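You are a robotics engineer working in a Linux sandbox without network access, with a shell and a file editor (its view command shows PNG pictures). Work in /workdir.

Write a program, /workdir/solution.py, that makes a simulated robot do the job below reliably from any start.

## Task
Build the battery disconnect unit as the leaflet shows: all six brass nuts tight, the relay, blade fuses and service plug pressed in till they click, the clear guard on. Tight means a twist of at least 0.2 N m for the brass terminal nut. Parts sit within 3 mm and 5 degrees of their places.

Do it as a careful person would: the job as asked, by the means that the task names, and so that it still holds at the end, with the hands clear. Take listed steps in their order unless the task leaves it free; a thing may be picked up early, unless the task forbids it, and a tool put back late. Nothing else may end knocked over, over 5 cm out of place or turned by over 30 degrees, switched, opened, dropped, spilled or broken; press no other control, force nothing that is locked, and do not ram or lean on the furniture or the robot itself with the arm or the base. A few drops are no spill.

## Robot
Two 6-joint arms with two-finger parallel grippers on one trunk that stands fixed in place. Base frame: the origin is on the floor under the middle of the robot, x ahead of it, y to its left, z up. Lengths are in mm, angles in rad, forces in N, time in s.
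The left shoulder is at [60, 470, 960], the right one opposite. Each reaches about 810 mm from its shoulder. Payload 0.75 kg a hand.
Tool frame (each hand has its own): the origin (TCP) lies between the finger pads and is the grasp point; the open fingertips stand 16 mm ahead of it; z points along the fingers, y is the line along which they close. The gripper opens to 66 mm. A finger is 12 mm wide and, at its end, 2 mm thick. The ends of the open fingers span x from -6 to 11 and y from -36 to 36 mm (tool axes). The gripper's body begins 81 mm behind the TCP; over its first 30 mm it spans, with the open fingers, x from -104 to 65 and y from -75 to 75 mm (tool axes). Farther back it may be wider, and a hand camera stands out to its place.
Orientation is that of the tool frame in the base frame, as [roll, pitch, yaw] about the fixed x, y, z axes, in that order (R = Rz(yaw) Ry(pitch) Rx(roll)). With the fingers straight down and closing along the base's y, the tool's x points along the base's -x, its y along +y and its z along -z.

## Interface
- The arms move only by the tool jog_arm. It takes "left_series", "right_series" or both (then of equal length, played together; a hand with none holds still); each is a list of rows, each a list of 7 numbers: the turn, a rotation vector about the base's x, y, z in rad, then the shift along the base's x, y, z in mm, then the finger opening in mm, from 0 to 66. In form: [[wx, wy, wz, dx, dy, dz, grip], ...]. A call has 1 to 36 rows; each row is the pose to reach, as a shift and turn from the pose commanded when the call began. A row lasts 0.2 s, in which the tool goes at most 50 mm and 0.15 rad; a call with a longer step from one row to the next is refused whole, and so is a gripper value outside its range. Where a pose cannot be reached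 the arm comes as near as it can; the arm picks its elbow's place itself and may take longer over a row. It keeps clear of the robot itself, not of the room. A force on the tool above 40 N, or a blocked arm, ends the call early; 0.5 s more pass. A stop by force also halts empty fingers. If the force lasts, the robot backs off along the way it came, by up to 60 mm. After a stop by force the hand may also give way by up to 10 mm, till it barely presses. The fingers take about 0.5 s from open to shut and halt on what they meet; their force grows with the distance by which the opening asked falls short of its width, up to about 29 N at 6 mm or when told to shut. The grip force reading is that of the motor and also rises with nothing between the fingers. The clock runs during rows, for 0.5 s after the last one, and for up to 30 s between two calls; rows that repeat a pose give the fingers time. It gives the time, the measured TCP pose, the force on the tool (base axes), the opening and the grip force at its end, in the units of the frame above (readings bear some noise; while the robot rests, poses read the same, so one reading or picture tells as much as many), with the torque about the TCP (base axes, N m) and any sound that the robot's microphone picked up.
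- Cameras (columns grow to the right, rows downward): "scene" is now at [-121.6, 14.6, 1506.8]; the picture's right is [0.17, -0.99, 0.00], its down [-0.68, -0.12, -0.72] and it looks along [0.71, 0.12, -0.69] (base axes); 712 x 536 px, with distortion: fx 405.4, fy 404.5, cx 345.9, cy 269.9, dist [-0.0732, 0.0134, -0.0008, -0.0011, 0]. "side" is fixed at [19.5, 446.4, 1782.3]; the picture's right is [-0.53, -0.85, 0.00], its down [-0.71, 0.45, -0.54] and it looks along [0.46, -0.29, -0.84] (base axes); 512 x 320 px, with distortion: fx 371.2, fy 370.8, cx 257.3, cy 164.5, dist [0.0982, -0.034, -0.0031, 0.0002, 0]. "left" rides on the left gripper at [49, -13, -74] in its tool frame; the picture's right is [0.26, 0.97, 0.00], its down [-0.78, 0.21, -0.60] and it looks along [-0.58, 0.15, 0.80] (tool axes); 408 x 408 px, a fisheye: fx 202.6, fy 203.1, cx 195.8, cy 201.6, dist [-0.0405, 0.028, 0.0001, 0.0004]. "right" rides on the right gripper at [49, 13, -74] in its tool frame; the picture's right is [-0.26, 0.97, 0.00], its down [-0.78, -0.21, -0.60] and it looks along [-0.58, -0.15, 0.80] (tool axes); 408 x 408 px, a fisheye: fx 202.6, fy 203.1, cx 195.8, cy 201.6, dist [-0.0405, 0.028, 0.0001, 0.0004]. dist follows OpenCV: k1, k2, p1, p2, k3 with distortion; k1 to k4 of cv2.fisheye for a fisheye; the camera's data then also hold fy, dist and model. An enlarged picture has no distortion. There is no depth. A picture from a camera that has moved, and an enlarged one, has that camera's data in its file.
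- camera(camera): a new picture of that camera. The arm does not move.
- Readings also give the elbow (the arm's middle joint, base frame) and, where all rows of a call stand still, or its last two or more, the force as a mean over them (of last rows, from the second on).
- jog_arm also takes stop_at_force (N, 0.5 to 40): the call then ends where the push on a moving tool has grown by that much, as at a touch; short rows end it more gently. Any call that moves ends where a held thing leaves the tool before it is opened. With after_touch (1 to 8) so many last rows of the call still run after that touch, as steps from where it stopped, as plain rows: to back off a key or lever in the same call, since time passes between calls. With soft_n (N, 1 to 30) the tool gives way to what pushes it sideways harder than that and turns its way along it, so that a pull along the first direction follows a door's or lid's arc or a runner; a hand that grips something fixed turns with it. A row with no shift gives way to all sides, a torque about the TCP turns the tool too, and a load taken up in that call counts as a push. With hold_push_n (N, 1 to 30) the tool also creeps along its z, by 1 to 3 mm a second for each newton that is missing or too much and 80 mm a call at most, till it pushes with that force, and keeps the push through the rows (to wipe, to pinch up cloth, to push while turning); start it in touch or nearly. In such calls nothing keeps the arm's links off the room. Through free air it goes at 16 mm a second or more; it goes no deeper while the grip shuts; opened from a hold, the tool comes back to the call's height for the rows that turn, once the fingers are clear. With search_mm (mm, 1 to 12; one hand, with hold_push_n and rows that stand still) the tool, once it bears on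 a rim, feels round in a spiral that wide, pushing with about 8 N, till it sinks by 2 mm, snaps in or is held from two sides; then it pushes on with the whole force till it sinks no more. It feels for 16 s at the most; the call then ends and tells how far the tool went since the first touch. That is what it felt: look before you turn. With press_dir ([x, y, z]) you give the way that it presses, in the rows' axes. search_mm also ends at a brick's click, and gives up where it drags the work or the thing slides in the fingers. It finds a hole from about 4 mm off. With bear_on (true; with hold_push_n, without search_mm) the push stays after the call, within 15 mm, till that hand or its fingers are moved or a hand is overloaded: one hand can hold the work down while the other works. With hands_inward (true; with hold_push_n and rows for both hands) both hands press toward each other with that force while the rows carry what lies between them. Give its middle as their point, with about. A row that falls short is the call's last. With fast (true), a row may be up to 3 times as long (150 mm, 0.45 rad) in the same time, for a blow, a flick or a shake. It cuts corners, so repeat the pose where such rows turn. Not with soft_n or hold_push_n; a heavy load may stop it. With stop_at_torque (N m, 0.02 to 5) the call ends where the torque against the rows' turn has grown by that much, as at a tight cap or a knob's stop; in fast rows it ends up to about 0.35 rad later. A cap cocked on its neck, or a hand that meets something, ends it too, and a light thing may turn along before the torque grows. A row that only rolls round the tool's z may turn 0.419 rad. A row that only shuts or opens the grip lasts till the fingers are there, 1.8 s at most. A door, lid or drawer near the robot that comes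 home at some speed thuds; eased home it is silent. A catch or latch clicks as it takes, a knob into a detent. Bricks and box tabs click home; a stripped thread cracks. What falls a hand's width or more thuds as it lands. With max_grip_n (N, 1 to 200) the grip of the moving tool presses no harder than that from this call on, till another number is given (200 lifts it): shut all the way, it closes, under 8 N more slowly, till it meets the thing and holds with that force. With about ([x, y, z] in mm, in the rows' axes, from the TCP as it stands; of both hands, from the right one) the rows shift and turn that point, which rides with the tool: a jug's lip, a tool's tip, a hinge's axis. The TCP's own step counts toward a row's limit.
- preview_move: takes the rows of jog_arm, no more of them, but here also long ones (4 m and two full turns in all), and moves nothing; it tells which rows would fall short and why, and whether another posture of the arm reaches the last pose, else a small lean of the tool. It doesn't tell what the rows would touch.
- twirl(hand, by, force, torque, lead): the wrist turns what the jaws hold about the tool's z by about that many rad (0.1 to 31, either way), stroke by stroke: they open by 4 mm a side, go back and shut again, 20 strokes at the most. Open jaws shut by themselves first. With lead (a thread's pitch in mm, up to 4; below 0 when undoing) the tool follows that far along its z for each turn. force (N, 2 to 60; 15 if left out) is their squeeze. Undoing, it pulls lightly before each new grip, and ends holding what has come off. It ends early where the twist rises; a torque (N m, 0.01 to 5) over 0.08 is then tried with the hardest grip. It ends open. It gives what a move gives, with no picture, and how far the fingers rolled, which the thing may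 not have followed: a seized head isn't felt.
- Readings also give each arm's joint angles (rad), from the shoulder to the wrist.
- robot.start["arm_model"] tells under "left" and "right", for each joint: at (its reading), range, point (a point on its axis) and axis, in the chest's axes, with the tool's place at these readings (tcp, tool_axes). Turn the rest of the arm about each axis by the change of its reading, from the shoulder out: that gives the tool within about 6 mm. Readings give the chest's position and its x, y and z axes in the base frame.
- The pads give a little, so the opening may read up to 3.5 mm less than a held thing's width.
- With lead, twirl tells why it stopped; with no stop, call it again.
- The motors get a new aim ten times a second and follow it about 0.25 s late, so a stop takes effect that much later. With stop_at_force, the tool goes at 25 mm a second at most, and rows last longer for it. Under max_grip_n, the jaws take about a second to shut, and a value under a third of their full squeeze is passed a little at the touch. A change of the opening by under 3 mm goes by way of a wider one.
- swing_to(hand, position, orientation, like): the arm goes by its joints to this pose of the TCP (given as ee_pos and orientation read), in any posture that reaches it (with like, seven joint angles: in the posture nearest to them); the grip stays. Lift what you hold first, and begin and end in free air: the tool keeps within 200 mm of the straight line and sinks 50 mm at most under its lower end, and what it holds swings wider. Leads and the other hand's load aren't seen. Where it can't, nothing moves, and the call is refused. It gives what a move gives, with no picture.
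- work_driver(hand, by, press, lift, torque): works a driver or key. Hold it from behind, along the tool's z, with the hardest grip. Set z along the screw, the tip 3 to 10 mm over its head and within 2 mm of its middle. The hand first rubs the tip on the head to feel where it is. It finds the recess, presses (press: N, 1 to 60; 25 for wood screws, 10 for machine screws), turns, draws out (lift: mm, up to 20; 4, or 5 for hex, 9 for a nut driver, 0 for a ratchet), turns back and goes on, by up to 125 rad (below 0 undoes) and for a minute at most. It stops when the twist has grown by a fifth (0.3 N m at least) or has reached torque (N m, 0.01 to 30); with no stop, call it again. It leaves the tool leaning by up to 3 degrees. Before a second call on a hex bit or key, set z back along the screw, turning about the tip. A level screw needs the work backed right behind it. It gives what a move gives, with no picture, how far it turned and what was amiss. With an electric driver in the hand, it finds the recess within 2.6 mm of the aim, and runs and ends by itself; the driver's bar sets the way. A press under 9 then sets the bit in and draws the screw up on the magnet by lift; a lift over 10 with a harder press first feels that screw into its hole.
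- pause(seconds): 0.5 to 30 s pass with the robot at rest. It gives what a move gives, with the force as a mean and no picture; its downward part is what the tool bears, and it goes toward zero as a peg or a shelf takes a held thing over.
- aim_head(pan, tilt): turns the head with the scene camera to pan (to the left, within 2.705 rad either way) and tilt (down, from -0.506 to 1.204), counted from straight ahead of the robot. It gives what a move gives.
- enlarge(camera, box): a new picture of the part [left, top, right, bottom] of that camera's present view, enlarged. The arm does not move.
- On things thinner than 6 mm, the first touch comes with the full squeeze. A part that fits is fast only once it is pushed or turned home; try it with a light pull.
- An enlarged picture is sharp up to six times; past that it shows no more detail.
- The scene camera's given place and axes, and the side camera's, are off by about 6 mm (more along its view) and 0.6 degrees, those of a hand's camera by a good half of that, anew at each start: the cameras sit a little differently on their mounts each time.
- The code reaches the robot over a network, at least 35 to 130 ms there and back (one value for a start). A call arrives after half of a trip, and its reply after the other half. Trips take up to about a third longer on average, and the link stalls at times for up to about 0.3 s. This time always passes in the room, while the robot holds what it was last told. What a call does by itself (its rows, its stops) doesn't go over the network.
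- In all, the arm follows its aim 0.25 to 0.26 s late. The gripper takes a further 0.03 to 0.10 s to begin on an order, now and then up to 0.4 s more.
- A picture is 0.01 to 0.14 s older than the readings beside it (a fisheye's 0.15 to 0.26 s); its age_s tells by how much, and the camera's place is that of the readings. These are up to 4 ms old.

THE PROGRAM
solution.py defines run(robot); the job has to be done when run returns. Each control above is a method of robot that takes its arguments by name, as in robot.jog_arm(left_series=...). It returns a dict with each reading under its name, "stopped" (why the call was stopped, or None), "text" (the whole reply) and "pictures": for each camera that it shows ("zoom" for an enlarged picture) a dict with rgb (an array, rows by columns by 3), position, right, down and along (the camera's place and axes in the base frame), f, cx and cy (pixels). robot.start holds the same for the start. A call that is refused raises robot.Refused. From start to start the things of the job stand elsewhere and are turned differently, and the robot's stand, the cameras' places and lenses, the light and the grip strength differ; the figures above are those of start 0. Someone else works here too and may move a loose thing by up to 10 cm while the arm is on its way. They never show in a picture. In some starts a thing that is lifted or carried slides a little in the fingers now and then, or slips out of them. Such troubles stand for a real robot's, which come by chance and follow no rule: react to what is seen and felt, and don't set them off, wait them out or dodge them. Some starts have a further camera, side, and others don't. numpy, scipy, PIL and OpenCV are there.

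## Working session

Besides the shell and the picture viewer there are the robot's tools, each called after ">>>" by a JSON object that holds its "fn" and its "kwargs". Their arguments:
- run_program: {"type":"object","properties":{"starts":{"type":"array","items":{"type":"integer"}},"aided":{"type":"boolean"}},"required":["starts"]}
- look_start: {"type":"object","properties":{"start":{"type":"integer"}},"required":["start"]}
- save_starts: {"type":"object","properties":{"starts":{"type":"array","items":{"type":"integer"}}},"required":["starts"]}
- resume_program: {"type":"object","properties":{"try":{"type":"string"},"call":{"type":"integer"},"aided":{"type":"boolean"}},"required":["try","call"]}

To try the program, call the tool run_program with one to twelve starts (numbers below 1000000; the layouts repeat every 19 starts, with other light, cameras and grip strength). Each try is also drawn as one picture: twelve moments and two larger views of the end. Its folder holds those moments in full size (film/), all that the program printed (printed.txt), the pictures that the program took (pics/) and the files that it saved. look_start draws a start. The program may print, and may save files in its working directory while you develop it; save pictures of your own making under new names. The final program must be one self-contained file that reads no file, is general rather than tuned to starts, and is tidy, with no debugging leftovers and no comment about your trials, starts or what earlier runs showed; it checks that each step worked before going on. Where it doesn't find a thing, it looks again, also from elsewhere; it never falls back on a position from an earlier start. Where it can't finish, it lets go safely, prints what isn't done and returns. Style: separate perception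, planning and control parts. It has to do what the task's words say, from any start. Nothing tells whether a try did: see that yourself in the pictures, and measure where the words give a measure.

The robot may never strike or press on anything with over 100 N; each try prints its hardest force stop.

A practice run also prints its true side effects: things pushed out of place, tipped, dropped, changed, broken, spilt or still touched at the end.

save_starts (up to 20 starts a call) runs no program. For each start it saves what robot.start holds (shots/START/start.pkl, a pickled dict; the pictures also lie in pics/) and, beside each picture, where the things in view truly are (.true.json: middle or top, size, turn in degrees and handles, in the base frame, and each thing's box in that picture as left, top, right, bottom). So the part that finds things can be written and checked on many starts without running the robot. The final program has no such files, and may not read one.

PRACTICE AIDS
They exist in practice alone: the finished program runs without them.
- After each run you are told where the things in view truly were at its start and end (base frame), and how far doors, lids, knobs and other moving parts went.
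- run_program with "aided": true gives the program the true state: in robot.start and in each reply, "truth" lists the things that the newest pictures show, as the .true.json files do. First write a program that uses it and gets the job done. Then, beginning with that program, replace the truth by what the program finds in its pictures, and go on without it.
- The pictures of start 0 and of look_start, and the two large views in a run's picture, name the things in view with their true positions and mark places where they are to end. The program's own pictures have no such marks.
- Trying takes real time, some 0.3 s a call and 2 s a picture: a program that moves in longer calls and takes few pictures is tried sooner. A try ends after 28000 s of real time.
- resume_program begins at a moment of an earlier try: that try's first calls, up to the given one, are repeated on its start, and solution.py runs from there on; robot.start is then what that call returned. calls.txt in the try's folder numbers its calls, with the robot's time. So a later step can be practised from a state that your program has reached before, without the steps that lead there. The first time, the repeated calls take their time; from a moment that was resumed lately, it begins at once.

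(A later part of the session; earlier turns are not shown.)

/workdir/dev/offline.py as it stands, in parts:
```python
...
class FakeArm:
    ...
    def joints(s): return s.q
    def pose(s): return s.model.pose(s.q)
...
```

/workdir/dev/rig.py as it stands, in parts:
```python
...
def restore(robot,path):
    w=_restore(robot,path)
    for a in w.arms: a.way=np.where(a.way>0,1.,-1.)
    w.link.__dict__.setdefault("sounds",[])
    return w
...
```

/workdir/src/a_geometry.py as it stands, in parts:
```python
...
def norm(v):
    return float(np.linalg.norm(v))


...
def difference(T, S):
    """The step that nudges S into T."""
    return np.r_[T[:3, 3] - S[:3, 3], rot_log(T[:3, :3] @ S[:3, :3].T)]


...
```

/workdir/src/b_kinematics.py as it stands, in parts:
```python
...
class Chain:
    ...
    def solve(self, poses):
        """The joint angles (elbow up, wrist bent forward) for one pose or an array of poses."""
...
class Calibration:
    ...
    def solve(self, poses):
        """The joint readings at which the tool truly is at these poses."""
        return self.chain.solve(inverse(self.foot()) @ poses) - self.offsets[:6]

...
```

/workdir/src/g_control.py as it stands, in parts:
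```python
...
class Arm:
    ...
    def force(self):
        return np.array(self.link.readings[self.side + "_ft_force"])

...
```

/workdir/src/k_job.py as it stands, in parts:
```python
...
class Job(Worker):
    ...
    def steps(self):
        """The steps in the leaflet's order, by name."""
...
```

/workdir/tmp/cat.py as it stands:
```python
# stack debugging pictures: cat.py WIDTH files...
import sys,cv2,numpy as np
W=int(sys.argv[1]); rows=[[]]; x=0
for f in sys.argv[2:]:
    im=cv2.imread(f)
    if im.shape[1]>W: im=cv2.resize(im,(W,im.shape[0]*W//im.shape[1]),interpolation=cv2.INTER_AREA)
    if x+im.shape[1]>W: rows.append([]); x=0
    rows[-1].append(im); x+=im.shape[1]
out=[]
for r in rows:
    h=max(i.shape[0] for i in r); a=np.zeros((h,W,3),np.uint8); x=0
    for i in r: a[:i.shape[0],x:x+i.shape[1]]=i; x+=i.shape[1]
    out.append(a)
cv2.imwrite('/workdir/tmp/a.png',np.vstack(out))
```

```bash
cd /workdir; cat src/b_kinematics.py; sed -n 108,116p src/i_planning.py
```

```text
from a_geometry import *  # build: drop

# ----------------------------------------------------------------------------
# Kinematics
# ----------------------------------------------------------------------------

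SIDES = ("left", "right")
UPPER_ARM, ELBOW_OFFSET, FOREARM, WRIST_TO_TOOL = 300.0, 59.55, 300.0, 199.75
JOINT_RANGE = np.array([[-3.05, 3.05], [-1.81, 1.2217], [0.035, 3.1], [-3.05, 3.05], [-1.83, 2.199], [-3.054, 3.054]])


class Chain:
    """An arm's six joints: waist, shoulder, elbow, forearm roll, wrist pitch, wrist roll."""

    def __init__(self, side):
        self.sign = 1 if side == "right" else -1
        self.shoulder = np.array([60.0, -470.0 * self.sign, 960.0])

    def links(self, q):
        """The poses of the upper arm (at the shoulder), the forearm (at the wrist) and the tool."""
        upper = rot_z(self.sign * q[0]) @ rot_y(q[1])
        fore = upper @ rot_y(q[2]) @ rot_z(self.sign * q[3])
        tool = fore @ rot_y(q[4]) @ rot_z(self.sign * q[5])
        wrist = self.shoulder + upper @ (ELBOW_OFFSET, 0, UPPER_ARM) + FOREARM * fore[:, 2]
        return make_pose(upper, self.shoulder), make_pose(fore, wrist), make_pose(tool, wrist + WRIST_TO_TOOL * tool[:, 2])

    def pose(self, q):
        return self.links(q)[2]

    def jacobian(self, q):
        upper, fore, tool = self.links(q)
        elbow, wrist = apply(upper, (ELBOW_OFFSET, 0, UPPER_ARM)), fore[:3, 3]
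        axes = np.array([self.sign * UP, upper[:3, 1], upper[:3, 1], self.sign * fore[:3, 2], fore[:3, 1], self.sign * tool[:3, 2]])
        pivots = np.array([self.shoulder, self.shoulder, elbow, wrist, wrist, wrist])
        return np.vstack([np.cross(axes, tool[:3, 3] - pivots).T, axes.T])

    def solve(self, poses):
        """The joint angles (elbow up, wrist bent forward) for one pose or an array of poses."""
        R = poses[..., :3, :3]
        x, y, z = np.moveaxis(poses[..., :3, 3] - WRIST_TO_TOOL * R[..., 2] - self.shoulder, -1, 0)
        waist, out = np.arctan2(y, x), np.hypot(x, y)
        upper, kink = math.hypot(UPPER_ARM, ELBOW_OFFSET), math.atan2(ELBOW_OFFSET, UPPER_ARM)
        reach = np.clip(np.hypot(out, z), 50.0, upper + FOREARM)
        bend = np.arccos(np.clip((reach ** 2 - upper ** 2 - FOREARM ** 2) / (2 * upper * FOREARM), -1, 1))
        shoulder = np.arctan2(out, z) - np.arctan2(FOREARM * np.sin(bend), upper + FOREARM * np.cos(bend)) - kink
        slope = (shoulder + bend + kink)[..., None]
        outward = np.cos(waist)[..., None] * R[..., 0, :] + np.sin(waist)[..., None] * R[..., 1, :]
        across = np.cos(waist)[..., None] * R[..., 1, :] - np.sin(waist)[..., None] * R[..., 0, :]
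        under = np.cos(slope) * outward - np.sin(slope) * R[..., 2, :]
        along = np.sin(slope) * outward + np.cos(slope) * R[..., 2, :]
        return np.stack([self.sign * waist, shoulder, bend + kink, self.sign * np.arctan2(across[..., 2], under[..., 2]),
                         np.arccos(np.clip(along[..., 2], -1, 1)), self.sign * np.arctan2(along[..., 1], -along[..., 0])], -1)


def joint_slack(q):
    """How far (rad) postures are from the joints' limits, a stretched elbow and a straight wrist; below 0 they are of no use."""
    low = np.array([-2.0, -1.2, 0.55, -2.2, 0.22, JOINT_RANGE[5, 0] + 0.03])
    high = np.array([2.0, JOINT_RANGE[1, 1], 2.7, 2.2, JOINT_RANGE[4, 1] - 0.04, JOINT_RANGE[5, 1] - 0.03])
    return np.minimum(q - low, high - q).min(-1)


def tool_axes(tilt, heading, yaw):
    """A tool that points down, its x along yaw, then is tilted so that the fingers point toward heading."""
    return rot_exp(tilt * np.array([math.sin(heading), -math.cos(heading), 0])) @ rot_z(yaw) @ rot_x(math.pi)


class Calibration:
    """What the readings of one arm leave out: offsets of its joints, of its foot and of its camera on the hand."""

    SPREAD = np.r_[np.array([1.2, 0.6, 0.5, 2.5, 1.5, 3.0]) * DEG, [8.0] * 3, [0.7 * DEG] * 3, [2.0] * 3, [0.3 * DEG] * 3]
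    SCATTER = np.r_[[0.3] * 3, [0.07 * DEG] * 3]

    def __init__(self, chain, camera):
        """camera: the camera's stated pose in the tool frame."""
        self.chain, self.camera = chain, camera
        self.offsets = np.zeros(18)
        self.covariance = np.diag(self.SPREAD ** 2)
        self.sightings = []

    def foot(self, offsets=None):
        step = (self.offsets if offsets is None else offsets)[6:12]
        return nudge(shift(*self.chain.shoulder), step) @ shift(*-self.chain.shoulder)

    def links(self, q):
        foot = self.foot()
        return [foot @ link for link in self.chain.links(q + self.offsets[:6])]

    def pose(self, q):
        """Where the tool truly is at the joint readings q."""
        return self.links(q)[2]

    def solve(self, poses):
        """The joint readings at which the tool truly is at these poses."""
        return self.chain.solve(inverse(self.foot()) @ poses) - self.offsets[:6]

    def mount(self):
        """The camera's true pose in the tool frame."""
        return nudge(self.camera, self.offsets[12:])

    def _eye(self, q, offsets):
        return self.foot(offsets) @ self.chain.pose(q + offsets[:6]) @ nudge(self.camera, offsets[12:])

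    def _slopes(self, q):
        eye = self._eye(q, self.offsets)
        steps = np.diag(self.SPREAD * 1e-3)
        return eye, np.array([difference(self._eye(q, self.offsets + step), eye) for step in steps]).T / np.diag(steps)

    def doubt(self, q):
        """The covariance of the camera's pose at the joint readings q."""
        J = self._slopes(q)[1]
        return J @ self.covariance @ J.T + np.diag(self.SCATTER ** 2)

    def learn(self, q, eye, covariance):
        """Takes in that the camera was seen to be at the pose eye. Sightings that disagree with the rest count little."""
        self.sightings.append((q, eye, np.linalg.inv(covariance + np.diag(self.SCATTER ** 2))))
        for doubting in (False, False, True, True, True):
            H = np.diag(1 / self.SPREAD ** 2)
            b = -H @ self.offsets
            for angles, seen, weight in self.sightings:
                expected, J = self._slopes(angles)
                miss = difference(seen, expected)
                weight = weight / (1 + doubting * (miss @ weight @ miss) / 15)
                H, b = H + J.T @ weight @ J, b + J.T @ weight @ miss
            self.covariance = np.linalg.inv(H)
            self.offsets = self.offsets + self.covariance @ b

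    def misses(self):
        return np.array([difference(seen, self._eye(q, self.offsets)) for q, seen, _ in self.sightings])
            for count in range(1, len(near) + 1):
                if self._chain(thing, place, shunned, near[:count])[0] < cost - 2 * self.REGRASP:
                    zones = [Body(Shape([drum(x, y, span(self.world.bench_z, 2 * FLOOR), 320, "clear")]), np.eye(4)) for x, y, _ in centres]
                    return self.aside(near[count - 1], zones, shunned) or move
        return move or self.aside(thing, (), shunned)

    def aside(self, thing, keep_off, shunned, onward=None):
        """A move that sets the thing down somewhere else with room, or None."""
        relief, best = self.relief([thing]), NO_PLAN
```

```bash
cd /workdir; for s in 2 7 12; do echo "### $s"; awk '/== guard/{p=1} p' runs/031_start$s/printed.txt | cut -c1-170 | head -36; done
```

```text
### 2
[520 694s c59 f94] == guard
   chassis q 0.53 [-0.    0.04 -0.01]
[521 694s c59 f95] plan 0.9 (True, 'left')
[525 703s c60 f96] take guard left off 0.5 0.2 tilt 23 up 0.0
   at grasp [ 0.37  0.55 -0.75  0.16 -0.03  0.07] width 17.6 16 28.9
   held q 0.49 [ 0.28 -0.4  -0.85  0.03 -0.    0.03]
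   held q 0.43 [ 0.05 -0.05 -0.02  0.02 -0.09  0.09]
   aim [ 0.51  0.19 -0.74  0.07  0.16  0.04] [ 0.61  0.15 -0.68]
   enter 0 9.8 [-0.88 -0.63  1.44  0.07  0.19 -0.12] [ 0.4 -0.2  4.2]
   press 2 [-0.22  0.46  0.85  0.17  0.08 -0.07] [-9.6 10.4  5.5] []
   left q 0.45 [-0.46 -0.13  0.03  0.2   0.18  0.06]
[545 723s c61 f100] seated guard True [ 0.02  0.11  0.98 -0.01  0.27 -0.01] []
[545 723s c61 f100] == service plug
   chassis q 0.48 [ 0.02 -0.01 -0.  ]
[546 723s c61 f101] plan 0.0 (True, 'right')
[550 731s c62 f102] take service plug right off 1.5 0.7 tilt 1 up 0.0
   at grasp [ 0.53  0.7   0.94 -0.08  0.06  0.01] width 13.1 13.8 28.9
   held q 0.49 [ 0.22 -0.67 -0.91  0.61  0.07  0.37]
   held q 0.52 [ 0.2   1.26 -0.8  -1.15  0.04 -0.38]
   aim [-0.02  0.1  -0.06  0.06 -0.26 -0.14] [0.23 0.17 0.03]
   enter 0 16 [ 0.05  0.36 12.88  0.17  0.08  0.14] [3.1 1.6 6.1]
   press 0 [-0.78  0.61  6.    0.19  0.18  0.12] [ 0.3  0.4 14.3] []
   press 6 [-0.83  0.95  4.57  0.31  0.25  0.16] [ 0.5 -0.3 19.4] []
   ! 566 jog_arm snap None
   press 12 [-0.53  0.44  0.14  0.09  0.12  0.15] [ 3.8  6.1 22.1] ['snap']
   left q 0.47 [-3.61  2.3   6.08  1.86 -0.18 -0.74]
[571 758s c62 f106] seated service plug True [-2.61 -3.33  6.41  0.21  1.99 -0.59] ['snap']
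Trouble: the service plug does not sit in its place.
[571 758s c62 f106] trouble
   chassis q 0.48 [-0.06  0.09 -0.01]
   chassis q 0.47 [ 0.04 -0.1   0.  ]
[595 765s c65 f109] plan 0.0 (True, 'right')
Trouble: the service plug is not where it was.
[598 772s c65 f110] trouble
   chassis q 0.48 [-0.04  0.1  -0.  ]
   chassis q 0.47 [ 0.05 -0.09  0.  ]
### 7
[566 810s c73 f111] == guard
   chassis q 0.53 [ 0.06  0.16 -0.02]
[567 810s c73 f112] plan 0.4 (True, 'left')
[571 820s c73 f113] take guard left off 1.0 0.2 tilt 8 up 0.0
   at grasp [ 0.31  0.88  0.34  0.07 -0.04  0.34] width 17.8 16 21.2
   held q 0.50 [ 0.01  0.21 -0.89 -0.12  0.01  0.16]
   held q 0.46 [-0.02  0.02 -0.02  0.   -0.03 -0.06]
   aim [-0.03 -0.22 -0.21  0.09  0.11 -0.01] [-0.03 -0.07  0.08]
   enter 0 9.8 [-0.5  -0.41  1.86 -0.23  0.25  0.03] [ 2.6 -1.8  5.4]
   press 2 [ 0.34  0.71  0.57  0.06  0.08 -0.03] [ 3.5 -3.6 11.6] []
   left q 0.46 [-0.04 -0.27 -0.17  0.06 -0.17  0.11]
[591 839s c75 f117] seated guard True [0.71 0.67 0.4  0.23 0.14 0.08] []
[591 839s c75 f117] == service plug
   chassis q 0.49 [-0.04 -0.18 -0.01]
[592 839s c75 f118] plan 0.0 (True, 'right')
[596 849s c76 f119] take service plug right off 0.6 0.6 tilt 0 up 0.0
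   at grasp [ 0.06  0.47  0.38 -0.09  0.17 -0.09] width 13.3 13.8 21.0
   held q 0.60 [ 0.08 -0.08 -0.22  0.38  0.12 -0.24]
   held q 0.56 [ 0.41  1.56 -1.94 -1.31 -1.21 -0.38]
   aim [ 0.38  0.13  0.38 -0.38 -0.18 -0.41] [ 0.26 -0.01 -0.01]
   enter 0 16 [-1.35  0.98 17.69  0.35  0.38  0.15] [-0.3 -1.9 13.2]
   enter 1 16 [ 0.24  1.28 12.91  0.11  0.17  0.19] [1.8 1.4 8.9]
   press 0 [-0.2   1.73  7.2   0.26  0.44  0.16] [-0.3 -1.9 14.5] []
   press 6 [-0.59  1.54  5.7   0.25  0.26  0.04] [ -7.8 -16.5  16.1] []
   ! 611 jog_arm snap None
   press 12 [0.34 1.29 1.5  0.25 0.15 0.13] [ 2.4  1.8 24. ] ['snap']
   left q 0.61 [ 3.69 -3.09  7.44 -3.22 -0.18 -0.43]
[615 885s c76 f123] seated service plug True [ 3.7   5.1   8.94  0.47 -3.19 -0.3 ] ['snap']
Trouble: the service plug does not sit in its place.
[615 885s c76 f123] trouble
   chassis q 0.47 [ 0.06  0.18 -0.01]
   shows service plug 0.32
   chassis q 0.47 [-0.08 -0.15  0.01]
[631 894s c78 f126] plan 0.1 (True, 'right')
Trouble: the service plug is not where it was.
[634 901s c79 f127] trouble
### 12
[586 816s c70 f101] == guard
   chassis q 0.54 [0.01 0.02 0.  ]
[587 816s c70 f102] plan 0.7 (True, 'left')
[591 825s c70 f103] take guard left off 0.8 0.1 tilt 15 up 0.0
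   at grasp [-0.44 -0.33 -0.13  0.06  0.33 -0.18] width 17.5 16 25.9
   held q 0.52 [-0.01  0.17 -1.04 -0.19 -0.18 -0.06]
   held q 0.46 [-0.03  0.36  0.09 -0.21  0.06  0.02]
   aim [ 0.01  0.55 -0.64  0.06  0.13  0.06] [-0.13  0.57 -0.54]
   enter 0 9.8 [-0.82 -0.8   2.01 -0.09  0.18 -0.05] [ 1.9 -1.8  2.7]
   press 2 [-0.51  0.05  1.15  0.12  0.06 -0.05] [ 5.6 -3.6 11.2] []
   left q 0.45 [-0.17 -0.1   0.57  0.1  -0.18 -0.01]
[613 854s c72 f107] seated guard True [-0.31 -0.11  1.71  0.3   0.17 -0.06] []
[613 854s c72 f107] == service plug
   chassis q 0.49 [-0.   -0.02  0.01]
[614 854s c72 f108] plan 9.9 (False, 'right')
[617 867s c73 f109] take service plug right off 2.6 2.4 tilt 35 up 0.0
   at grasp [-0.26  0.26 -0.1   0.03 -0.09 -0.01] width 46.8 47.6 26.1
   held q 0.54 [-1.19  0.12  0.46  0.26  1.44  0.27]
   held q 0.48 [-0.04  0.06  0.02 -0.06 -0.15 -0.15]
   left q 0.44 [-0.03  0.06  0.49  1.33 -0.66  0.42]
[631 886s c73 f112] plan 3.6 (True, 'right')
[634 892s c73 f113] take service plug right off 1.7 1.5 tilt 53 up 0.0
   at grasp [-0.35 -0.55 -0.2  -0.05  0.13  0.27] width 39.1 39.5 25.8
   held q 0.55 [-0.48 -1.11  0.18  1.09  0.08  0.8 ]
   held q 0.61 [ 0.43  0.54 -0.73 -0.42 -0.28 -0.38]
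   aim [-0.25  0.18  4.67 -0.66 -0.63 -0.16] [ 0.36 -0.24  0.31]
   aim [-0.22  0.25 -0.19  0.42  0.02  0.06] [0.45 0.08 0.25]
   enter 0 16 [-0.72  0.76 15.36  0.18  0.41  0.2 ] [ 2.3 -0.4 10.2]
   enter 1 16 [-1.09 -0.15 12.15 -0.02 -0.02 -0.02] [-2.3 -3.6  7.2]
   press 0 [-2.24  0.45  6.62  0.08  0.54  0.09] [-3.5 -4.3 12.2] []
   press 6 [-2.25  0.37  5.68  0.16  0.79  0.07] [ 3.   2.5 17.3] []
   press 12 [-1.67  0.48  4.56 -0.04  0.35 -0.27] [-7.8 -9.3 20.1] []
   ! 655 jog_arm snap None
   press 17 [ 0.73  0.3   0.37 -0.44  0.08 -0.76] [ 2.3  1.3 21.8] ['snap']
   left q 0.50 [ 0.11  0.45  0.86  1.65 -0.39  0.18]
[660 931s c75 f118] seated service plug True [ 0.29 -0.12  1.18 -0.17  1.55 -0.56] ['snap']
```

```bash
cd /workdir; ./py tmp/cat.py 1400 runs/031_start2/f105_*.jpg runs/031_start2/f106_*.jpg runs/031_start7/f122_*.jpg runs/031_start7/f123_*.jpg runs/031_start12/f118*.jpg runs/031_start2/f110*.jpg
```

```text
(no output)
```

View /workdir/tmp/a.png

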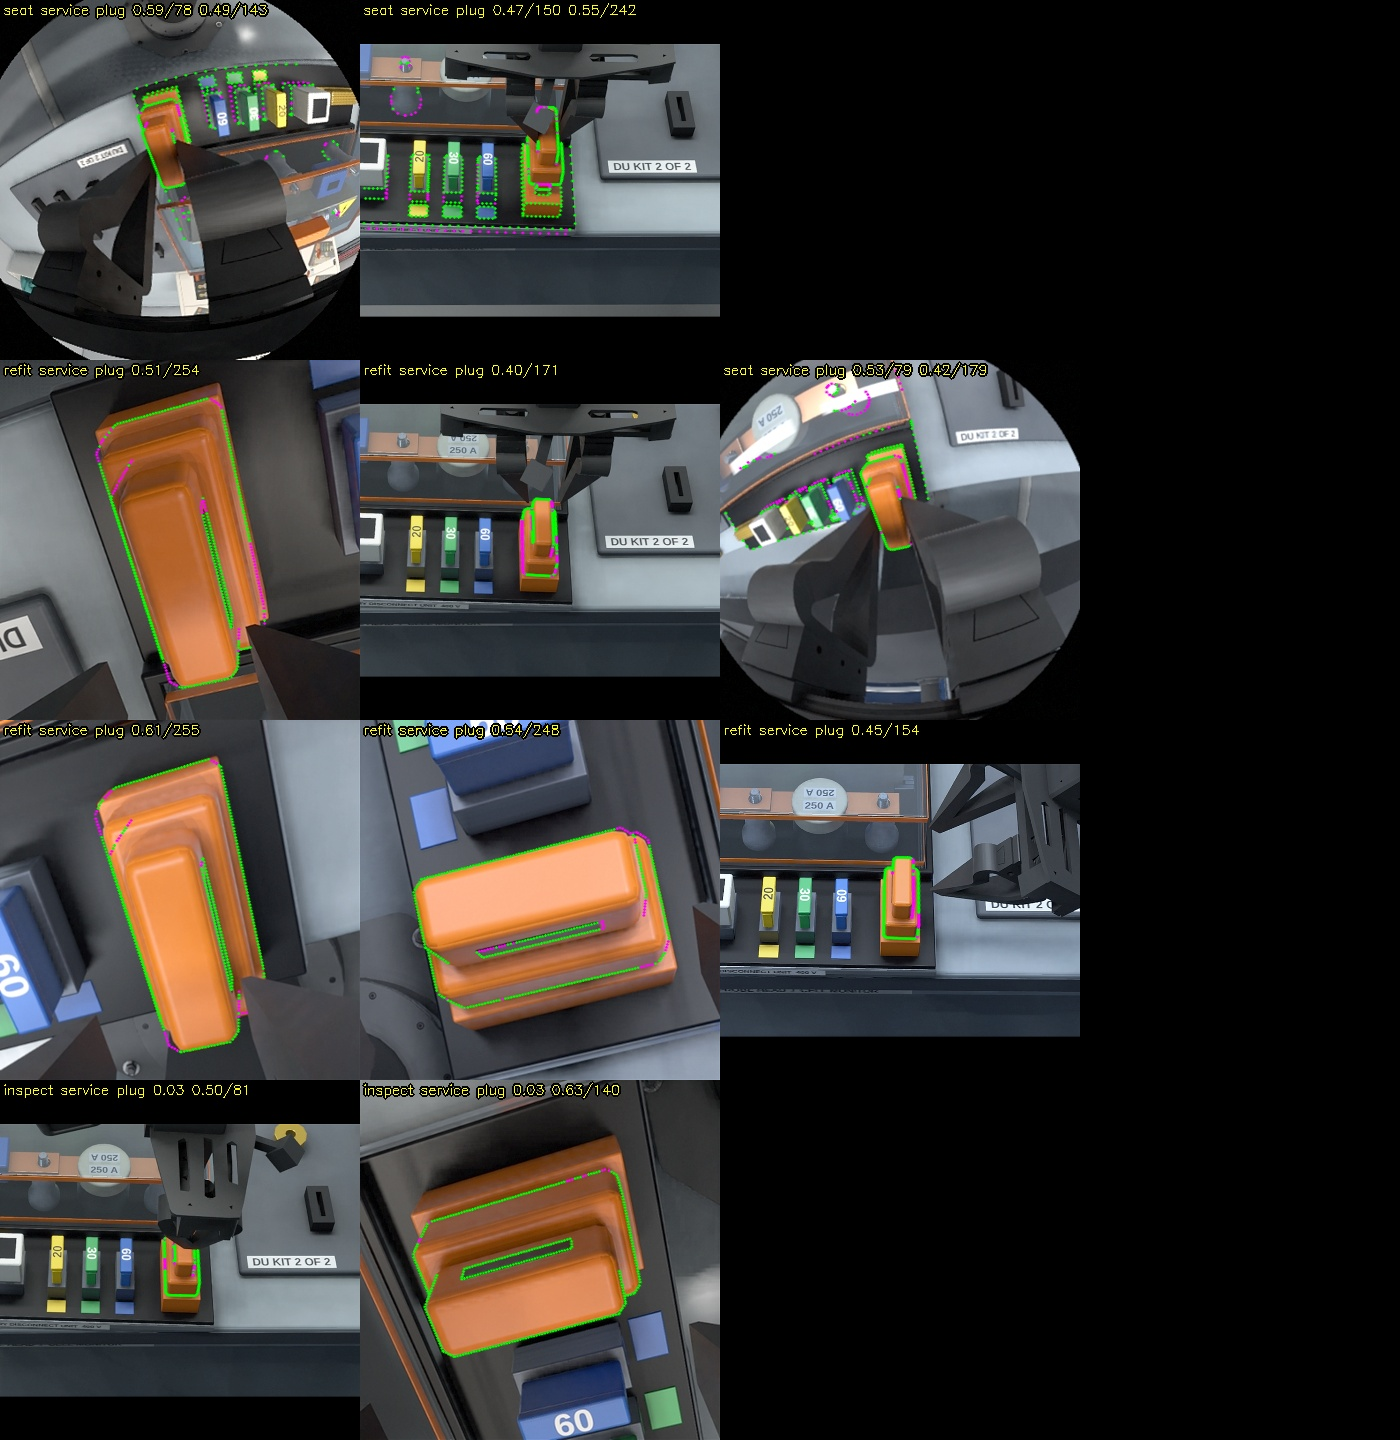

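```bash
cd /workdir; awk '/== barrier/{p=1} p' runs/031_start6/printed.txt | cut -c1-170 | head -18; echo; awk '/== barrier/{p=1} p' runs/031_start3/printed.txt | cut -c1-170 | head -24; echo; awk '/== back contactor/{p=1} p' runs/031_start1/printed.txt | cut -c1-170 | head -70
```

```text
[854 1563s c59 f90] == barrier plate
   chassis q 0.62 [-0.05 -0.05 -0.01]
[855 1563s c60 f91] plan 1.1 (True, 'left')
[859 1574s c60 f92] take barrier plate left off 1.2 0.2 tilt 22 up 0.0
   at grasp [ 0.78 -0.48 -0.13  0.05 -0.    0.09] width 2.3 3 33.0
   held q 0.55 [ 0.13 -0.05 -0.06  0.07  0.16 -0.16]
   held q 0.75 [ 0.07 -0.42 -0.75  0.21  0.32  0.28]
   aim [ 0.5   0.08 -0.64 -0.37 -0.35  0.02] [ 0.74 -0.14 -0.37]
   enter 0 25.6 [ 0.08  0.33 21.48  0.16  0.24  0.2 ] [ 1.2 -2.4  7.4]
   press 2 [ 0.26 -0.28 -0.04  0.09 -0.15  0.13] [-2.2  1.8  7.8] []
   left q 0.81 [-3.95  0.93 -0.08  0.47  3.57 -0.03]
[882 1604s c61 f96] seated barrier plate True [-0.38 -4.21 -0.22 -3.51  0.07  0.16] []
Trouble: the barrier plate does not sit in its place.
[882 1604s c61 f96] trouble
   chassis q 0.62 [ 0.01 -0.01 -0.01]
   chassis q 0.62 [-0.01  0.01  0.  ]
[898 1612s c63 f99] plan 1.6 (True, 'left')
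Trouble: the barrier plate is not where it was.

[329 480s c53 f55] == barrier plate
   chassis q 0.62 [ 0.04  0.   -0.01]
[330 480s c53 f56] plan 1.6 (True, 'left')
[334 489s c53 f57] take barrier plate left off 1.1 1.0 tilt 23 up 0.0
   at grasp [-0.07  0.17  0.02  0.32 -0.01  0.27] width 1.9 3 32.4
   held q 0.56 [-0.46 -0.61 -0.3   0.57 -0.21  0.1 ]
   held q 0.75 [-7.51  0.22  2.06 -0.39 -6.01 -0.06]
Trouble: the left hand did not get to where it was sent.
[343 502s c54 f59] trouble
   held q 0.60 [-0.2   0.1   0.11 -0.13 -0.31 -0.1 ]
   left q 0.29 [-4.5   7.41  1.45 -3.92 -2.59  6.56]
   chassis q 0.60 [-0.02 -0.01  0.  ]
   shows barrier plate 0.20
   gone: barrier plate
   shows nut 0.35
   chassis q 0.59 [-0.  0. -0.]
[366 527s c57 f64] plan inf None
[368 538s c58 f65] plan inf None
[370 540s c58 f66] plan inf None
[372 542s c59 f67] plan inf None
Trouble: the barrier plate is not where it was.
[374 544s c59 f68] trouble
   chassis q 0.59 [0. 0. 0.]
   shows nut 0.35

[167 289s c38 f18] == back contactor
   chassis q 0.61 [-0.17  0.06 -0.01]
[168 289s c39 f19] plan 12.1 (True, 'right')
[170 296s c39 f20] take contactor right off 1.1 1.1 tilt 39 up 0.0
Trouble: the right hand did not get to where it was sent.
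[174 302s c39 f20] trouble
   chassis q 0.61 [-0.01 -0.   -0.  ]
   chassis q 0.61 [-0.  0.  0.]
[191 314s c41 f23] plan 12.5 (True, 'right')
Trouble: the contactor is not where it was.
[194 324s c42 f24] trouble
   chassis q 0.61 [-0.    0.01  0.  ]
   chassis q 0.61 [-0.01 -0.01 -0.  ]
[210 333s c45 f27] plan 10.1 (True, 'right')
[213 341s c45 f28] take contactor right off 1.4 1.6 tilt 29 up 0.0
   at grasp [-0.02 -0.08 -0.23 -0.13  0.15 -0.23] width 43.6 41.4 28.3
   held q 0.53 [ 4.59 -5.3  -2.16 26.46  4.64 19.27]
   held q 0.48 [ 0.73  0.02 -0.81 -0.18  0.86 -0.83]
   left q 0.54 [-0.43 -0.4  -0.33 -0.03 -0.18  0.21]
[226 358s c46 f33] did not fit
[226 358s c46 f33] plan 2.9 (True, 'right')
[228 364s c46 f34] take contactor right off 0.3 0.4 tilt 38 up 0.0
   at grasp [ 0.43 -0.54  0.91  0.13 -0.16 -0.15] width 41.5 41.4 28.8
   held q 0.59 [ 0.29 -0.68 -0.03  0.9   0.15  0.33]
   held q 0.68 [ 0.18  0.44  0.07 -0.32  0.26 -0.4 ]
Trouble: the right hand did not get to where it was sent.
[240 390s c47 f36] trouble
   held q 0.51 [-0.24  0.49  0.08 -0.57 -0.36 -0.26]
   left q 0.47 [ 0.36  0.07 -0.82  0.3  -1.18 -0.02]
   chassis q 0.61 [-0.01  0.   -0.  ]
   chassis q 0.61 [-0.01 -0.    0.  ]
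[263 407s c48 f41] plan 1.8 (True, 'right')
[266 415s c49 f42] take contactor right off 0.2 0.6 tilt 30 up 0.0
   at grasp [ 0.12  0.58 -0.06  0.05  0.15  0.02] width 41.7 41.4 29.1
   held q 0.59 [ 0.31  1.19  0.72 -1.32  0.59 -0.7 ]
   held q 0.65 [-0.5  -1.26 -0.22  1.41 -0.76  0.72]
Trouble: the right hand did not get to where it was sent.
[280 442s c49 f44] trouble
   held q 0.55 [ 0.14  0.99  0.09 -1.1   0.02 -0.8 ]
   left q 0.53 [-0.33 -0.14 -0.56 -0.43 -1.35  0.02]
   chassis q 0.61 [-0.  0.  0.]
   chassis q 0.61 [-0. -0. -0.]
[303 459s c51 f49] plan 2.0 (True, 'right')
[306 465s c52 f50] take contactor right off 0.7 0.2 tilt 30 up 0.0
   at grasp [ 0.46 -0.92 -0.35 -0.21 -0.11  0.25] width 42.2 41.4 29.4
   held q 0.54 [-0.48  0.47  0.3  -0.37 -0.32  0.29]
   ! 313 jog_arm None stopped in row 8 (right hand): the held thing left the tool; the commanded pose is now the measured one
Trouble: the contactor slipped from the right hand.
[314 476s c52 f51] trouble
   chassis q 0.61 [0.   0.01 0.  ]
   shows contactor 0.00
   gone: contactor
   chassis q 0.61 [-0.01 -0.01 -0.  ]
[330 482s c55 f54] plan 1.8 (True, 'right')
[333 491s c55 f55] take contactor right off 0.5 0.0 tilt 30 up 0.0
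   at grasp [ 0.2  -0.85 -0.89 -0.36 -0.04  0.23] width 41.6 41.4 29.4
   held q 0.56 [-0.55  0.25 -0.16 -0.34 -0.11  0.29]
   held q 0.66 [-0.24 -1.16 -0.09  1.28 -0.24  0.84]
   aim [-0.07 -0.2   0.04  0.46 -0.21 -0.06] [ 0.09 -0.02  0.03]
   enter 0 15.2 [ 0.88 -1.16  7.27 -0.53 -0.12  0.08] [-4.  -2.   3.2]
   press 2 [ 0.22  0.1  -0.28 -0.06 -0.06  0.31] [-0.5 -1.5  8.8] []
   left q 0.65 [ 0.36 -0.5  -0.06  0.1  -0.72 -0.08]
[353 512s c56 f59] seated back contactor True [ 0.72  0.67 -0.25  0.66  0.04  0.23] []
[353 512s c56 f59] == front contactor
   chassis q 0.61 [-0.03  0.02  0.01]
[354 512s c56 f60] plan 0.7 (True, 'right')
[357 519s c57 f61] take contactor right off 1.0 0.1 tilt 15 up 0.0
   at grasp [ 0.1   0.4  -0.09 -0.03  0.12 -0.08] width 41.6 41.4 29.0
   held q 0.46 [ 0.21 -0.68  0.77  0.6   0.65  0.34]
   held q 0.62 [ 0.14  0.75 -0.22 -0.73 -0.47 -0.58]
```

```bash
cd /workdir; ./py tmp/cat.py 1440 runs/031_start6/f096_*.jpg runs/031_start6/f100_*.jpg runs/031_start3/f057_*.jpg runs/031_start3/f059_*.jpg runs/031_start3/f06[01]*.jpg
```

```text
(no output)
```

View /workdir/tmp/a.png

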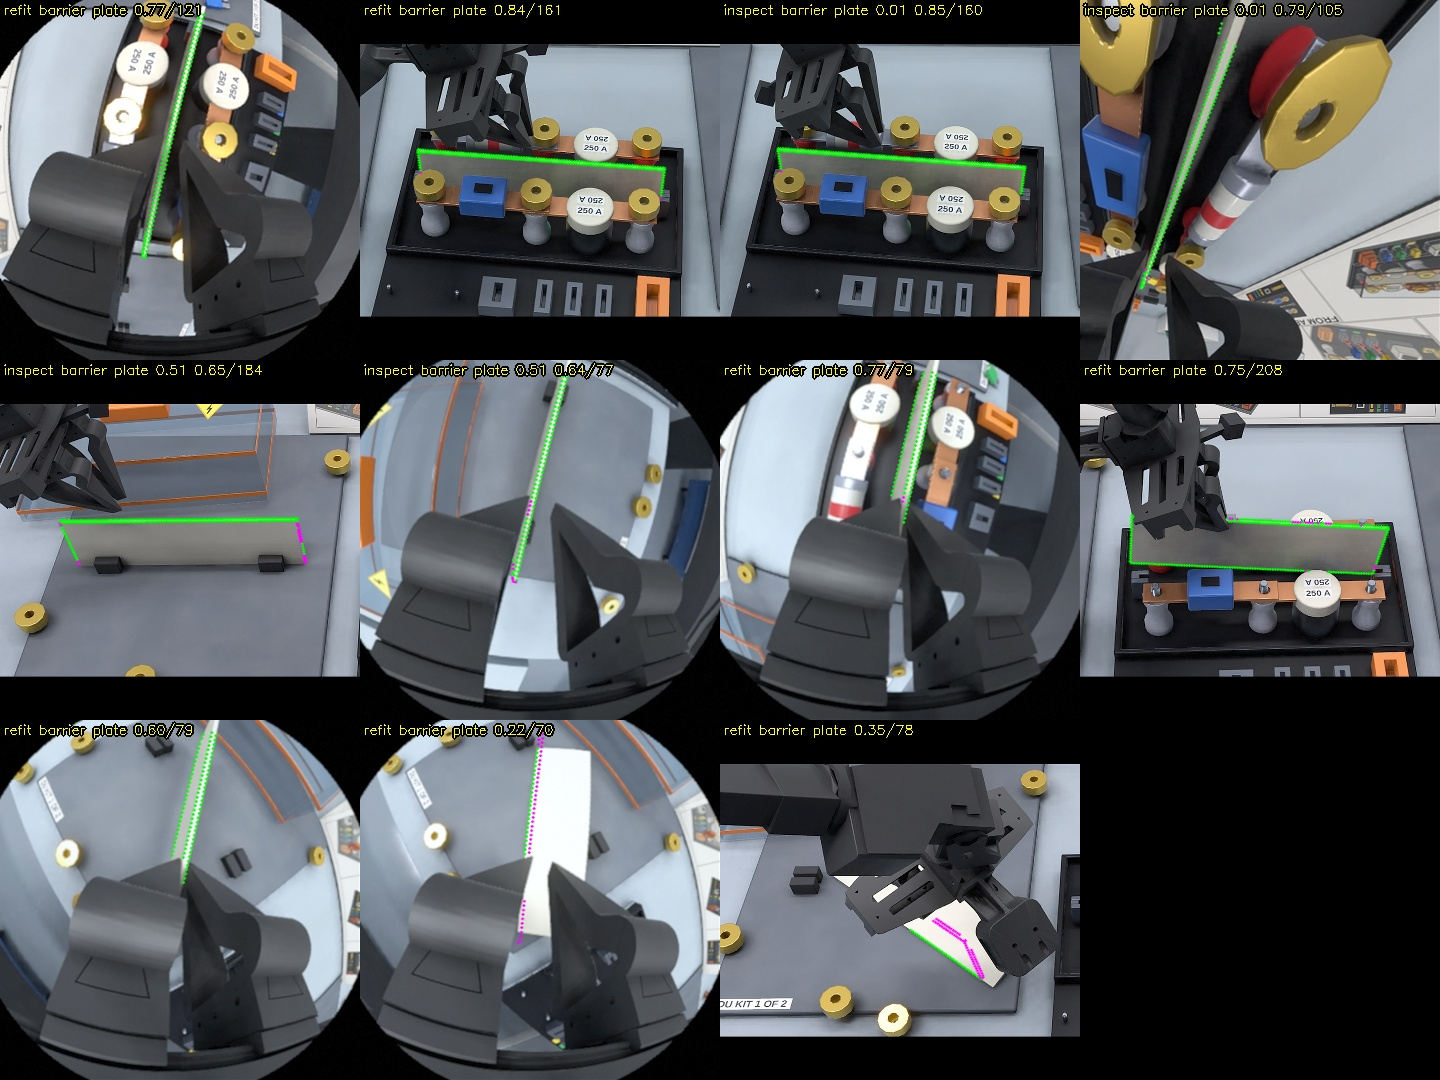

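```bash
cd /workdir; cat >> dev/rig.py <<'EOF'

# ---- logging of moves (dev only)
LOG=[]
def _patch():
    follow,confirm=Arm.follow,Arm.confirm
    def f(s,targets,opening=None,**o):
        q0=s.joints(); held=s.held; r=None
        try:
            r=follow(s,targets,opening,**o); return r
        finally:
            LOG.append(dict(call=s.link.calls,side=s.side,q0=q0,target=np.array(targets[-1]),n=len(targets),command=np.array(s.command),way=s.way.copy(),q=s.joints(),held=held and held.thing.kind.name,
                grasp=held and held.grasp,force=s.force(),stop=r,who=[sys._getframe(k).f_code.co_name for k in (1,2,3)]))
    def c(s,T,within):
        d=difference(T,s.pose())
        if norm(d[:3])>min(within,3.0): print('   miss',sys._getframe(1).f_code.co_name,sys._getframe(2).f_code.co_name,d*K,'q',s.joints(),'dq',1e3*(s.model.solve(T)-s.joints()),'way',s.way,'F',s.force())
        return confirm(s,T,within)
    Arm.follow,Arm.confirm=f,c
_patch()
_go=go
def go(w):
    _go(w); pickle.dump(LOG,open('log.pkl','wb'))
EOF
cat > solution.py <<'EOF'
import sys; sys.path.insert(0,'/workdir/dev')
from rig import *
def run(robot):
    w=restore(robot,'031_start1/ck_0167*.pkl')
    w.done+=[n for n in w.steps() if n not in ('back contactor','guard')]
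    w.ATTEMPTS=4
    go(w)
EOF
ls runs/031_start1/ck*
```

```text
runs/031_start1/ck_0073_cal.pkl
runs/031_start1/ck_0167_chassis.pkl
runs/031_start1/ck_0353_back_contactor.pkl
runs/031_start1/ck_0379_front_contactor.pkl
runs/031_start1/ck_0408_main_fuse.pkl
runs/031_start1/ck_0451_current_sensor.pkl
runs/031_start1/ck_0477_barrier_plate.pkl
runs/031_start1/ck_0504_relay.pkl
runs/031_start1/ck_0532_resistor.pkl
runs/031_start1/ck_0576_yellow_blade_fuse.pkl
runs/031_start1/ck_0620_green_blade_fuse.pkl
runs/031_start1/ck_0646_blue_blade_fuse.pkl
```

>>> {"fn": "resume_program", "kwargs": {"try": "031_start1", "call": 167}}

```text
start 1: the program ran to its end; ended at 625 s after 150 calls; force stops 2, the hardest at 40 N; side effects: none; picture: runs/032_start1/film.png
truly, at the start (base frame, mm): disconnect unit chassis middle [553.0, 25.0, 778.0], turned -90.0 degrees; contactor middle [676.0, -234.0, 773.0], turned 5.0 degrees; contactor middle [719.0, -348.0, 770.0], turned -47.0 degrees; main fuse middle [578.0, -212.0, 764.0], turned -90.0 degrees; current sensor middle [551.0, -433.0, 756.0], turned -21.0 degrees; barrier plate middle [519.0, 330.0, 780.0], turned -90.0 degrees; precharge resistor middle [376.0, -33.0, 749.0], turned -5.0 degrees; clear touch guard middle [626.0, 330.0, 795.0], turned -90.0 degrees; brass terminal nut middle [388.0, 321.0, 756.0], turned -89.0 degrees; brass terminal nut middle [407.0, 451.0, 756.0], turned -44.0 degrees; brass terminal nut middle [404.0, 45.0, 748.0], turned 108.0 degrees; brass terminal nut middle [469.0, 211.0, 756.0], turned -11.0 degrees; brass terminal nut middle [374.0, 124.0, 748.0], turned 178.0 degrees; brass terminal nut middle [342.0, 177.0, 748.0], turned -172.0 degrees; precharge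 relay middle [363.0, -357.0, 758.0], turned 112.0 degrees; yellow blade fuse middle [521.0, -185.0, 752.0], turned -170.0 degrees
truly, at the end (base frame, mm): disconnect unit chassis middle [434.0, 25.0, 778.0], turned -90.0 degrees; contactor middle [397.0, -476.0, 765.0], turned 105.0 degrees; contactor middle [634.0, -295.0, 773.0], turned 59.0 degrees; main fuse middle [578.0, -212.0, 764.0], turned -90.0 degrees; current sensor middle [551.0, -433.0, 756.0], turned -21.0 degrees; barrier plate middle [519.0, 330.0, 780.0], turned -90.0 degrees; precharge resistor middle [379.0, 525.0, 749.0], turned -149.0 degrees; clear touch guard middle [626.0, 330.0, 795.0], turned -90.0 degrees; brass terminal nut middle [388.0, 321.0, 756.0], turned -89.0 degrees; brass terminal nut middle [407.0, 451.0, 756.0], turned -44.0 degrees; brass terminal nut middle [457.0, 285.0, 756.0], turned -165.0 degrees; brass terminal nut middle [469.0, 211.0, 756.0], turned -11.0 degrees; brass terminal nut middle [418.0, 245.0, 756.0], turned 151.0 degrees; brass terminal nut middle [435.0, 366.0, 756.0], turned -180.0 degrees; precharge relay middle [363.0, -357.0, 758.0], turned 112.0 degrees; yellow blade fuse middle [521.0, -185.0, 752.0], turned -170.0 degrees
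```

```bash
cd /workdir; cut -c1-230 runs/032_start1/printed.txt | grep -v '^ *$' | head -70; ls runs/032_start1 | tail -8
```

```text
[167 289s c1 f0] == back contactor
   chassis q 0.61 [-0.17  0.07 -0.01]
[168 289s c2 f1] plan 12.1 (True, 'right')
[170 297s c3 f2] take contactor right off 0.8 1.0 tilt 39 up 0.0
   at grasp [ 0.58 -0.95  0.23 -0.06 -0.04 -0.06] width 41.6 41.4 28.9
   miss glide back_off [ 1.96  0.68  7.74 -0.04 -0.72  0.22] q [ 0.34  1.1   0.73 -0.63  0.99 -2.01] dq [  0.72 -10.96  -0.01  -4.9   -1.7   -1.17] way [-1. -1. -1.  1.  1. -1.] F [ -3.3  -1.6 -12.9]
   held q 0.58 [-0.01 -0.33 -0.38  0.22 -0.05  0.25]
   ! 178 jog_arm None stopped in row 4 (right hand): the force on the tool passed its limit at 40 N (the readings are from after the stop); the commanded pose is now the measured one
   ! 180 jog_arm None stopped in row 5 (right hand): the force on the tool passed its limit at 40 N (the readings are from after the stop); the commanded pose is now the measured one
   miss glide travel [ 0.44  2.73  5.29  0.92  0.17 -0.26] q [0.51 1.05 0.88 1.01 1.17 1.48] dq [ 0.67 -3.02 -3.63 15.94  1.18  0.83] way [ 1.  1. -1.  1. -1. -1.] F [-21.1 -13.2   2. ]
   held q 0.62 [ 0.36  0.63  0.13 -0.24  0.37 -0.67]
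   miss glide aim [-0.7   2.26  4.1   0.59  0.3  -0.27] q [0.51 1.08 0.86 1.01 1.17 1.48] dq [ 1.8  -5.8   3.59 12.13 -0.76  2.6 ] way [ 1.  1. -1.  1. -1.  1.] F [-26.1 -15.1   2.9]
   miss aim seat [-0.7   2.26  4.1   0.59  0.3  -0.27] q [0.51 1.08 0.86 1.01 1.17 1.48] dq [ 1.8  -5.8   3.59 12.13 -0.76  2.6 ] way [ 1.  1. -1.  1. -1.  1.] F [-26.1 -15.1   2.9]
Trouble: the right hand did not get to where it was sent.
[208 490s c3 f4] trouble
   miss glide back_off [ 0.78  1.16  7.69  0.79 -0.36 -0.25] q [0.51 1.04 0.86 0.99 1.2  1.53] dq [ -0.69 -14.77   8.79  11.3   -4.25  -5.09] way [ 1. -1.  1. -1.  1.  1.] F [ 23.6  13.6 -12.3]
   miss glide travel [ 1.8   1.63  4.58  0.65 -0.69 -0.2 ] q [-0.08  0.83  1.39  1.19  0.89  1.3 ] dq [  0.9   -5.13   1.77  19.1    0.41 -10.99] way [ 1.  1.  1.  1. -1. -1.] F [ 5.1 -2.6  2.1]
   held q 0.51 [-0.06  0.22  0.12 -0.23 -0.14 -0.25]
   left q 0.53 [-0.56  0.26 -0.21  0.25 -0.51  0.04]
   chassis q 0.61 [-0.01 -0.   -0.  ]
   chassis q 0.61 [-0.01 -0.   -0.  ]
[232 513s c6 f9] plan 2.9 (True, 'right')
   miss glide travel [ 1.05  2.17  2.42 -0.16 -0.14  0.1 ] q [ 0.44  0.75  1.36 -0.47  0.45 -2.3 ] dq [  3.66   1.22 -10.72  -0.04   9.13  -2.44] way [ 1.  1. -1. -1. -1. -1.] F [-16.4  -8.4   4.7]
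[234 522s c6 f10] take contactor right off 0.3 0.5 tilt 38 up 0.0
   at grasp [-0.35 -0.09 -0.65 -0.01  0.22  0.09] width 41.7 41.4 29.1
   miss glide back_off [ 1.48  1.73  8.22  0.29 -0.73  0.08] q [ 0.42  0.85  1.19 -0.41  0.51 -2.38] dq [  1.64 -12.24  -0.46  -2.3   -0.71   1.93] way [-1. -1. -1.  1.  1. -1.] F [  0.8   0.6 -12.5]
   held q 0.58 [-0.17 -0.87 -0.49  0.83 -0.5   0.83]
   miss glide travel [-0.09  1.86  5.28  0.95 -0.47 -0.23] q [0.61 0.87 1.11 0.73 0.85 1.88] dq [  0.8  -12.71  13.17  18.51 -13.35 -13.21] way [ 1.  1. -1.  1. -1. -1.] F [-20.1 -14.7   1.9]
   held q 0.68 [ 0.12  0.9   0.19 -0.82  0.36 -0.71]
   miss glide aim [-0.19  0.7   5.76  0.5   0.08 -0.24] q [0.61 0.9  1.11 0.74 0.85 1.87] dq [ -0.57 -11.     4.66   7.33   1.81   2.07] way [ 1.  1. -1.  1. -1. -1.] F [-21.1 -14.5   2.2]
   miss aim seat [-0.19  0.7   5.76  0.5   0.08 -0.24] q [0.61 0.9  1.11 0.74 0.85 1.87] dq [ -0.57 -11.     4.66   7.33   1.81   2.07] way [ 1.  1. -1.  1. -1. -1.] F [-21.1 -14.5   2.2]
Trouble: the right hand did not get to where it was sent.
[245 546s c6 f12] trouble
   miss glide back_off [ 1.45  0.9   6.06  0.57 -0.43 -0.07] q [0.61 0.86 1.09 0.7  0.9  1.92] dq [-1.19 -8.66 -0.6   5.51 -1.24 -3.19] way [ 1. -1. -1. -1.  1.  1.] F [ -2.2  -1.2 -12.9]
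   held q 0.52 [-0.26  0.27  0.03 -0.33 -0.42 -0.1 ]
   left q 0.46 [ 0.59 -0.05  0.07  0.57 -0.89  0.05]
   chassis q 0.61 [-0.  0.  0.]
   chassis q 0.61 [-0.01 -0.   -0.  ]
[268 564s c8 f17] plan 1.9 (True, 'right')
[271 572s c9 f18] take contactor right off 0.2 0.4 tilt 30 up 0.0
   at grasp [ 0.08 -0.29 -0.83 -0.11 -0.06 -0.1 ] width 41.5 41.4 28.9
   miss glide back_off [ 1.85  0.72  7.44  0.33 -0.79  0.09] q [0.12 0.67 1.49 0.37 0.5  2.63] dq [ -0.77 -12.58   0.42   9.86  -0.8   -9.08] way [ 1. -1. -1. -1.  1.  1.] F [ -3.3  -0.6 -13.4]
   held q 0.56 [ 0.25  0.36  0.12 -0.36 -0.05 -0.1 ]
   miss glide travel [ 0.77  0.1   3.61  0.36 -0.24 -0.19] q [0.68 0.82 1.16 0.45 0.75 2.42] dq [-0.98 -7.37  3.81  3.13 -3.96 -0.35] way [ 1.  1.  1.  1. -1. -1.] F [4.2 1.4 2.6]
   held q 0.65 [-0.19 -0.72 -0.14  0.85 -0.22  0.49]
   miss glide aim [ 2.11  0.69  4.68  0.45 -0.35 -0.11] q [0.69 0.82 1.19 0.45 0.7  2.41] dq [-2.   -5.15 -3.66  3.36 -0.45 -1.9 ] way [ 1.  1.  1.  1. -1. -1.] F [7.9 4.6 2.6]
   miss aim seat [ 2.11  0.69  4.68  0.45 -0.35 -0.11] q [0.69 0.82 1.19 0.45 0.7  2.41] dq [-2.   -5.15 -3.66  3.36 -0.45 -1.9 ] way [ 1.  1.  1.  1. -1. -1.] F [7.9 4.6 2.6]
Trouble: the right hand did not get to where it was sent.
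[281 586s c9 f20] trouble
   miss glide back_off [ 1.85  1.29  8.14  0.55 -0.28  0.01] q [0.69 0.79 1.18 0.42 0.75 2.44] dq [-1.87 -8.5  -9.2   3.49  8.45 -0.41] way [ 1. -1. -1. -1.  1.  1.] F [ -1.7  -2.6 -13. ]
   miss glide travel [ 0.08  2.9   3.27  0.19 -0.43  0.02] q [0.19 0.74 1.37 0.48 0.6  2.38] dq [ 4.92 -6.66  3.32  2.87 -5.61  1.18] way [-1.  1.  1.  1. -1. -1.] F [5.1 0.8 2.4]
   held q 0.56 [ 0.55  1.18  0.32 -1.3   0.77 -0.89]
   left q 0.54 [-0.59  0.32 -0.69 -0.34 -1.12 -0.08]
   miss glide travel [-2.49 -0.42 -2.83  0.33  0.76  0.2 ] q [-0.58 -0.35  2.05  0.    1.42 -0.58] dq [-4.85  4.46  5.91 -2.47  3.57 -8.13] way [-1. -1.  1. -1.  1. -1.] F [11.3 -5.3  2. ]
   chassis q 0.61 [-0.01  0.01  0.  ]
   chassis q 0.61 [-0. -0. -0.]
[304 603s c12 f25] plan 2.0 (True, 'right')
[307 609s c12 f26] take contactor right off 0.4 0.8 tilt 30 up 0.0
   at grasp [-0.77 -0.45 -0.83 -0.33  0.03  0.31] width 41.7 41.4 28.8
   miss glide back_off [ 0.99 -0.05  7.08  0.26 -0.75  0.05] q [ 0.2   0.73  1.36  0.44  0.6  -0.73] dq [ -1.26 -14.37   5.61   6.5   -3.59  -7.59] way [ 1. -1. -1. -1.  1.  1.] F [ -1.8  -0.5 -13.9]
   held q 0.53 [ 0.06  0.81  0.49 -0.95 -0.15  0.28]
   ! 313 jog_arm None stopped in row 8 (right hand): the held thing left the tool; the commanded pose is now the measured one
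Trouble: the contactor slipped from the right hand.
[314 618s c13 f27] trouble
Giving up: the step failed again and again.
   miss glide travel [ 0.01 -0.88 -3.09  0.33  0.24 -0.08] q [-0.58 -0.35  2.05 -0.    1.43 -0.58] dq [-4.92  7.46  4.1   2.48 -5.14 -3.67] way [-1. -1.  1. -1.  1.  1.] F [10.8 -6.   1.5]
Not done: back contactor, guard.
rss 310 cpu 13
f026_inspect.jpg
f027_refit.jpg
film
film.png
log.pkl
pics
printed.txt
solution.py
```

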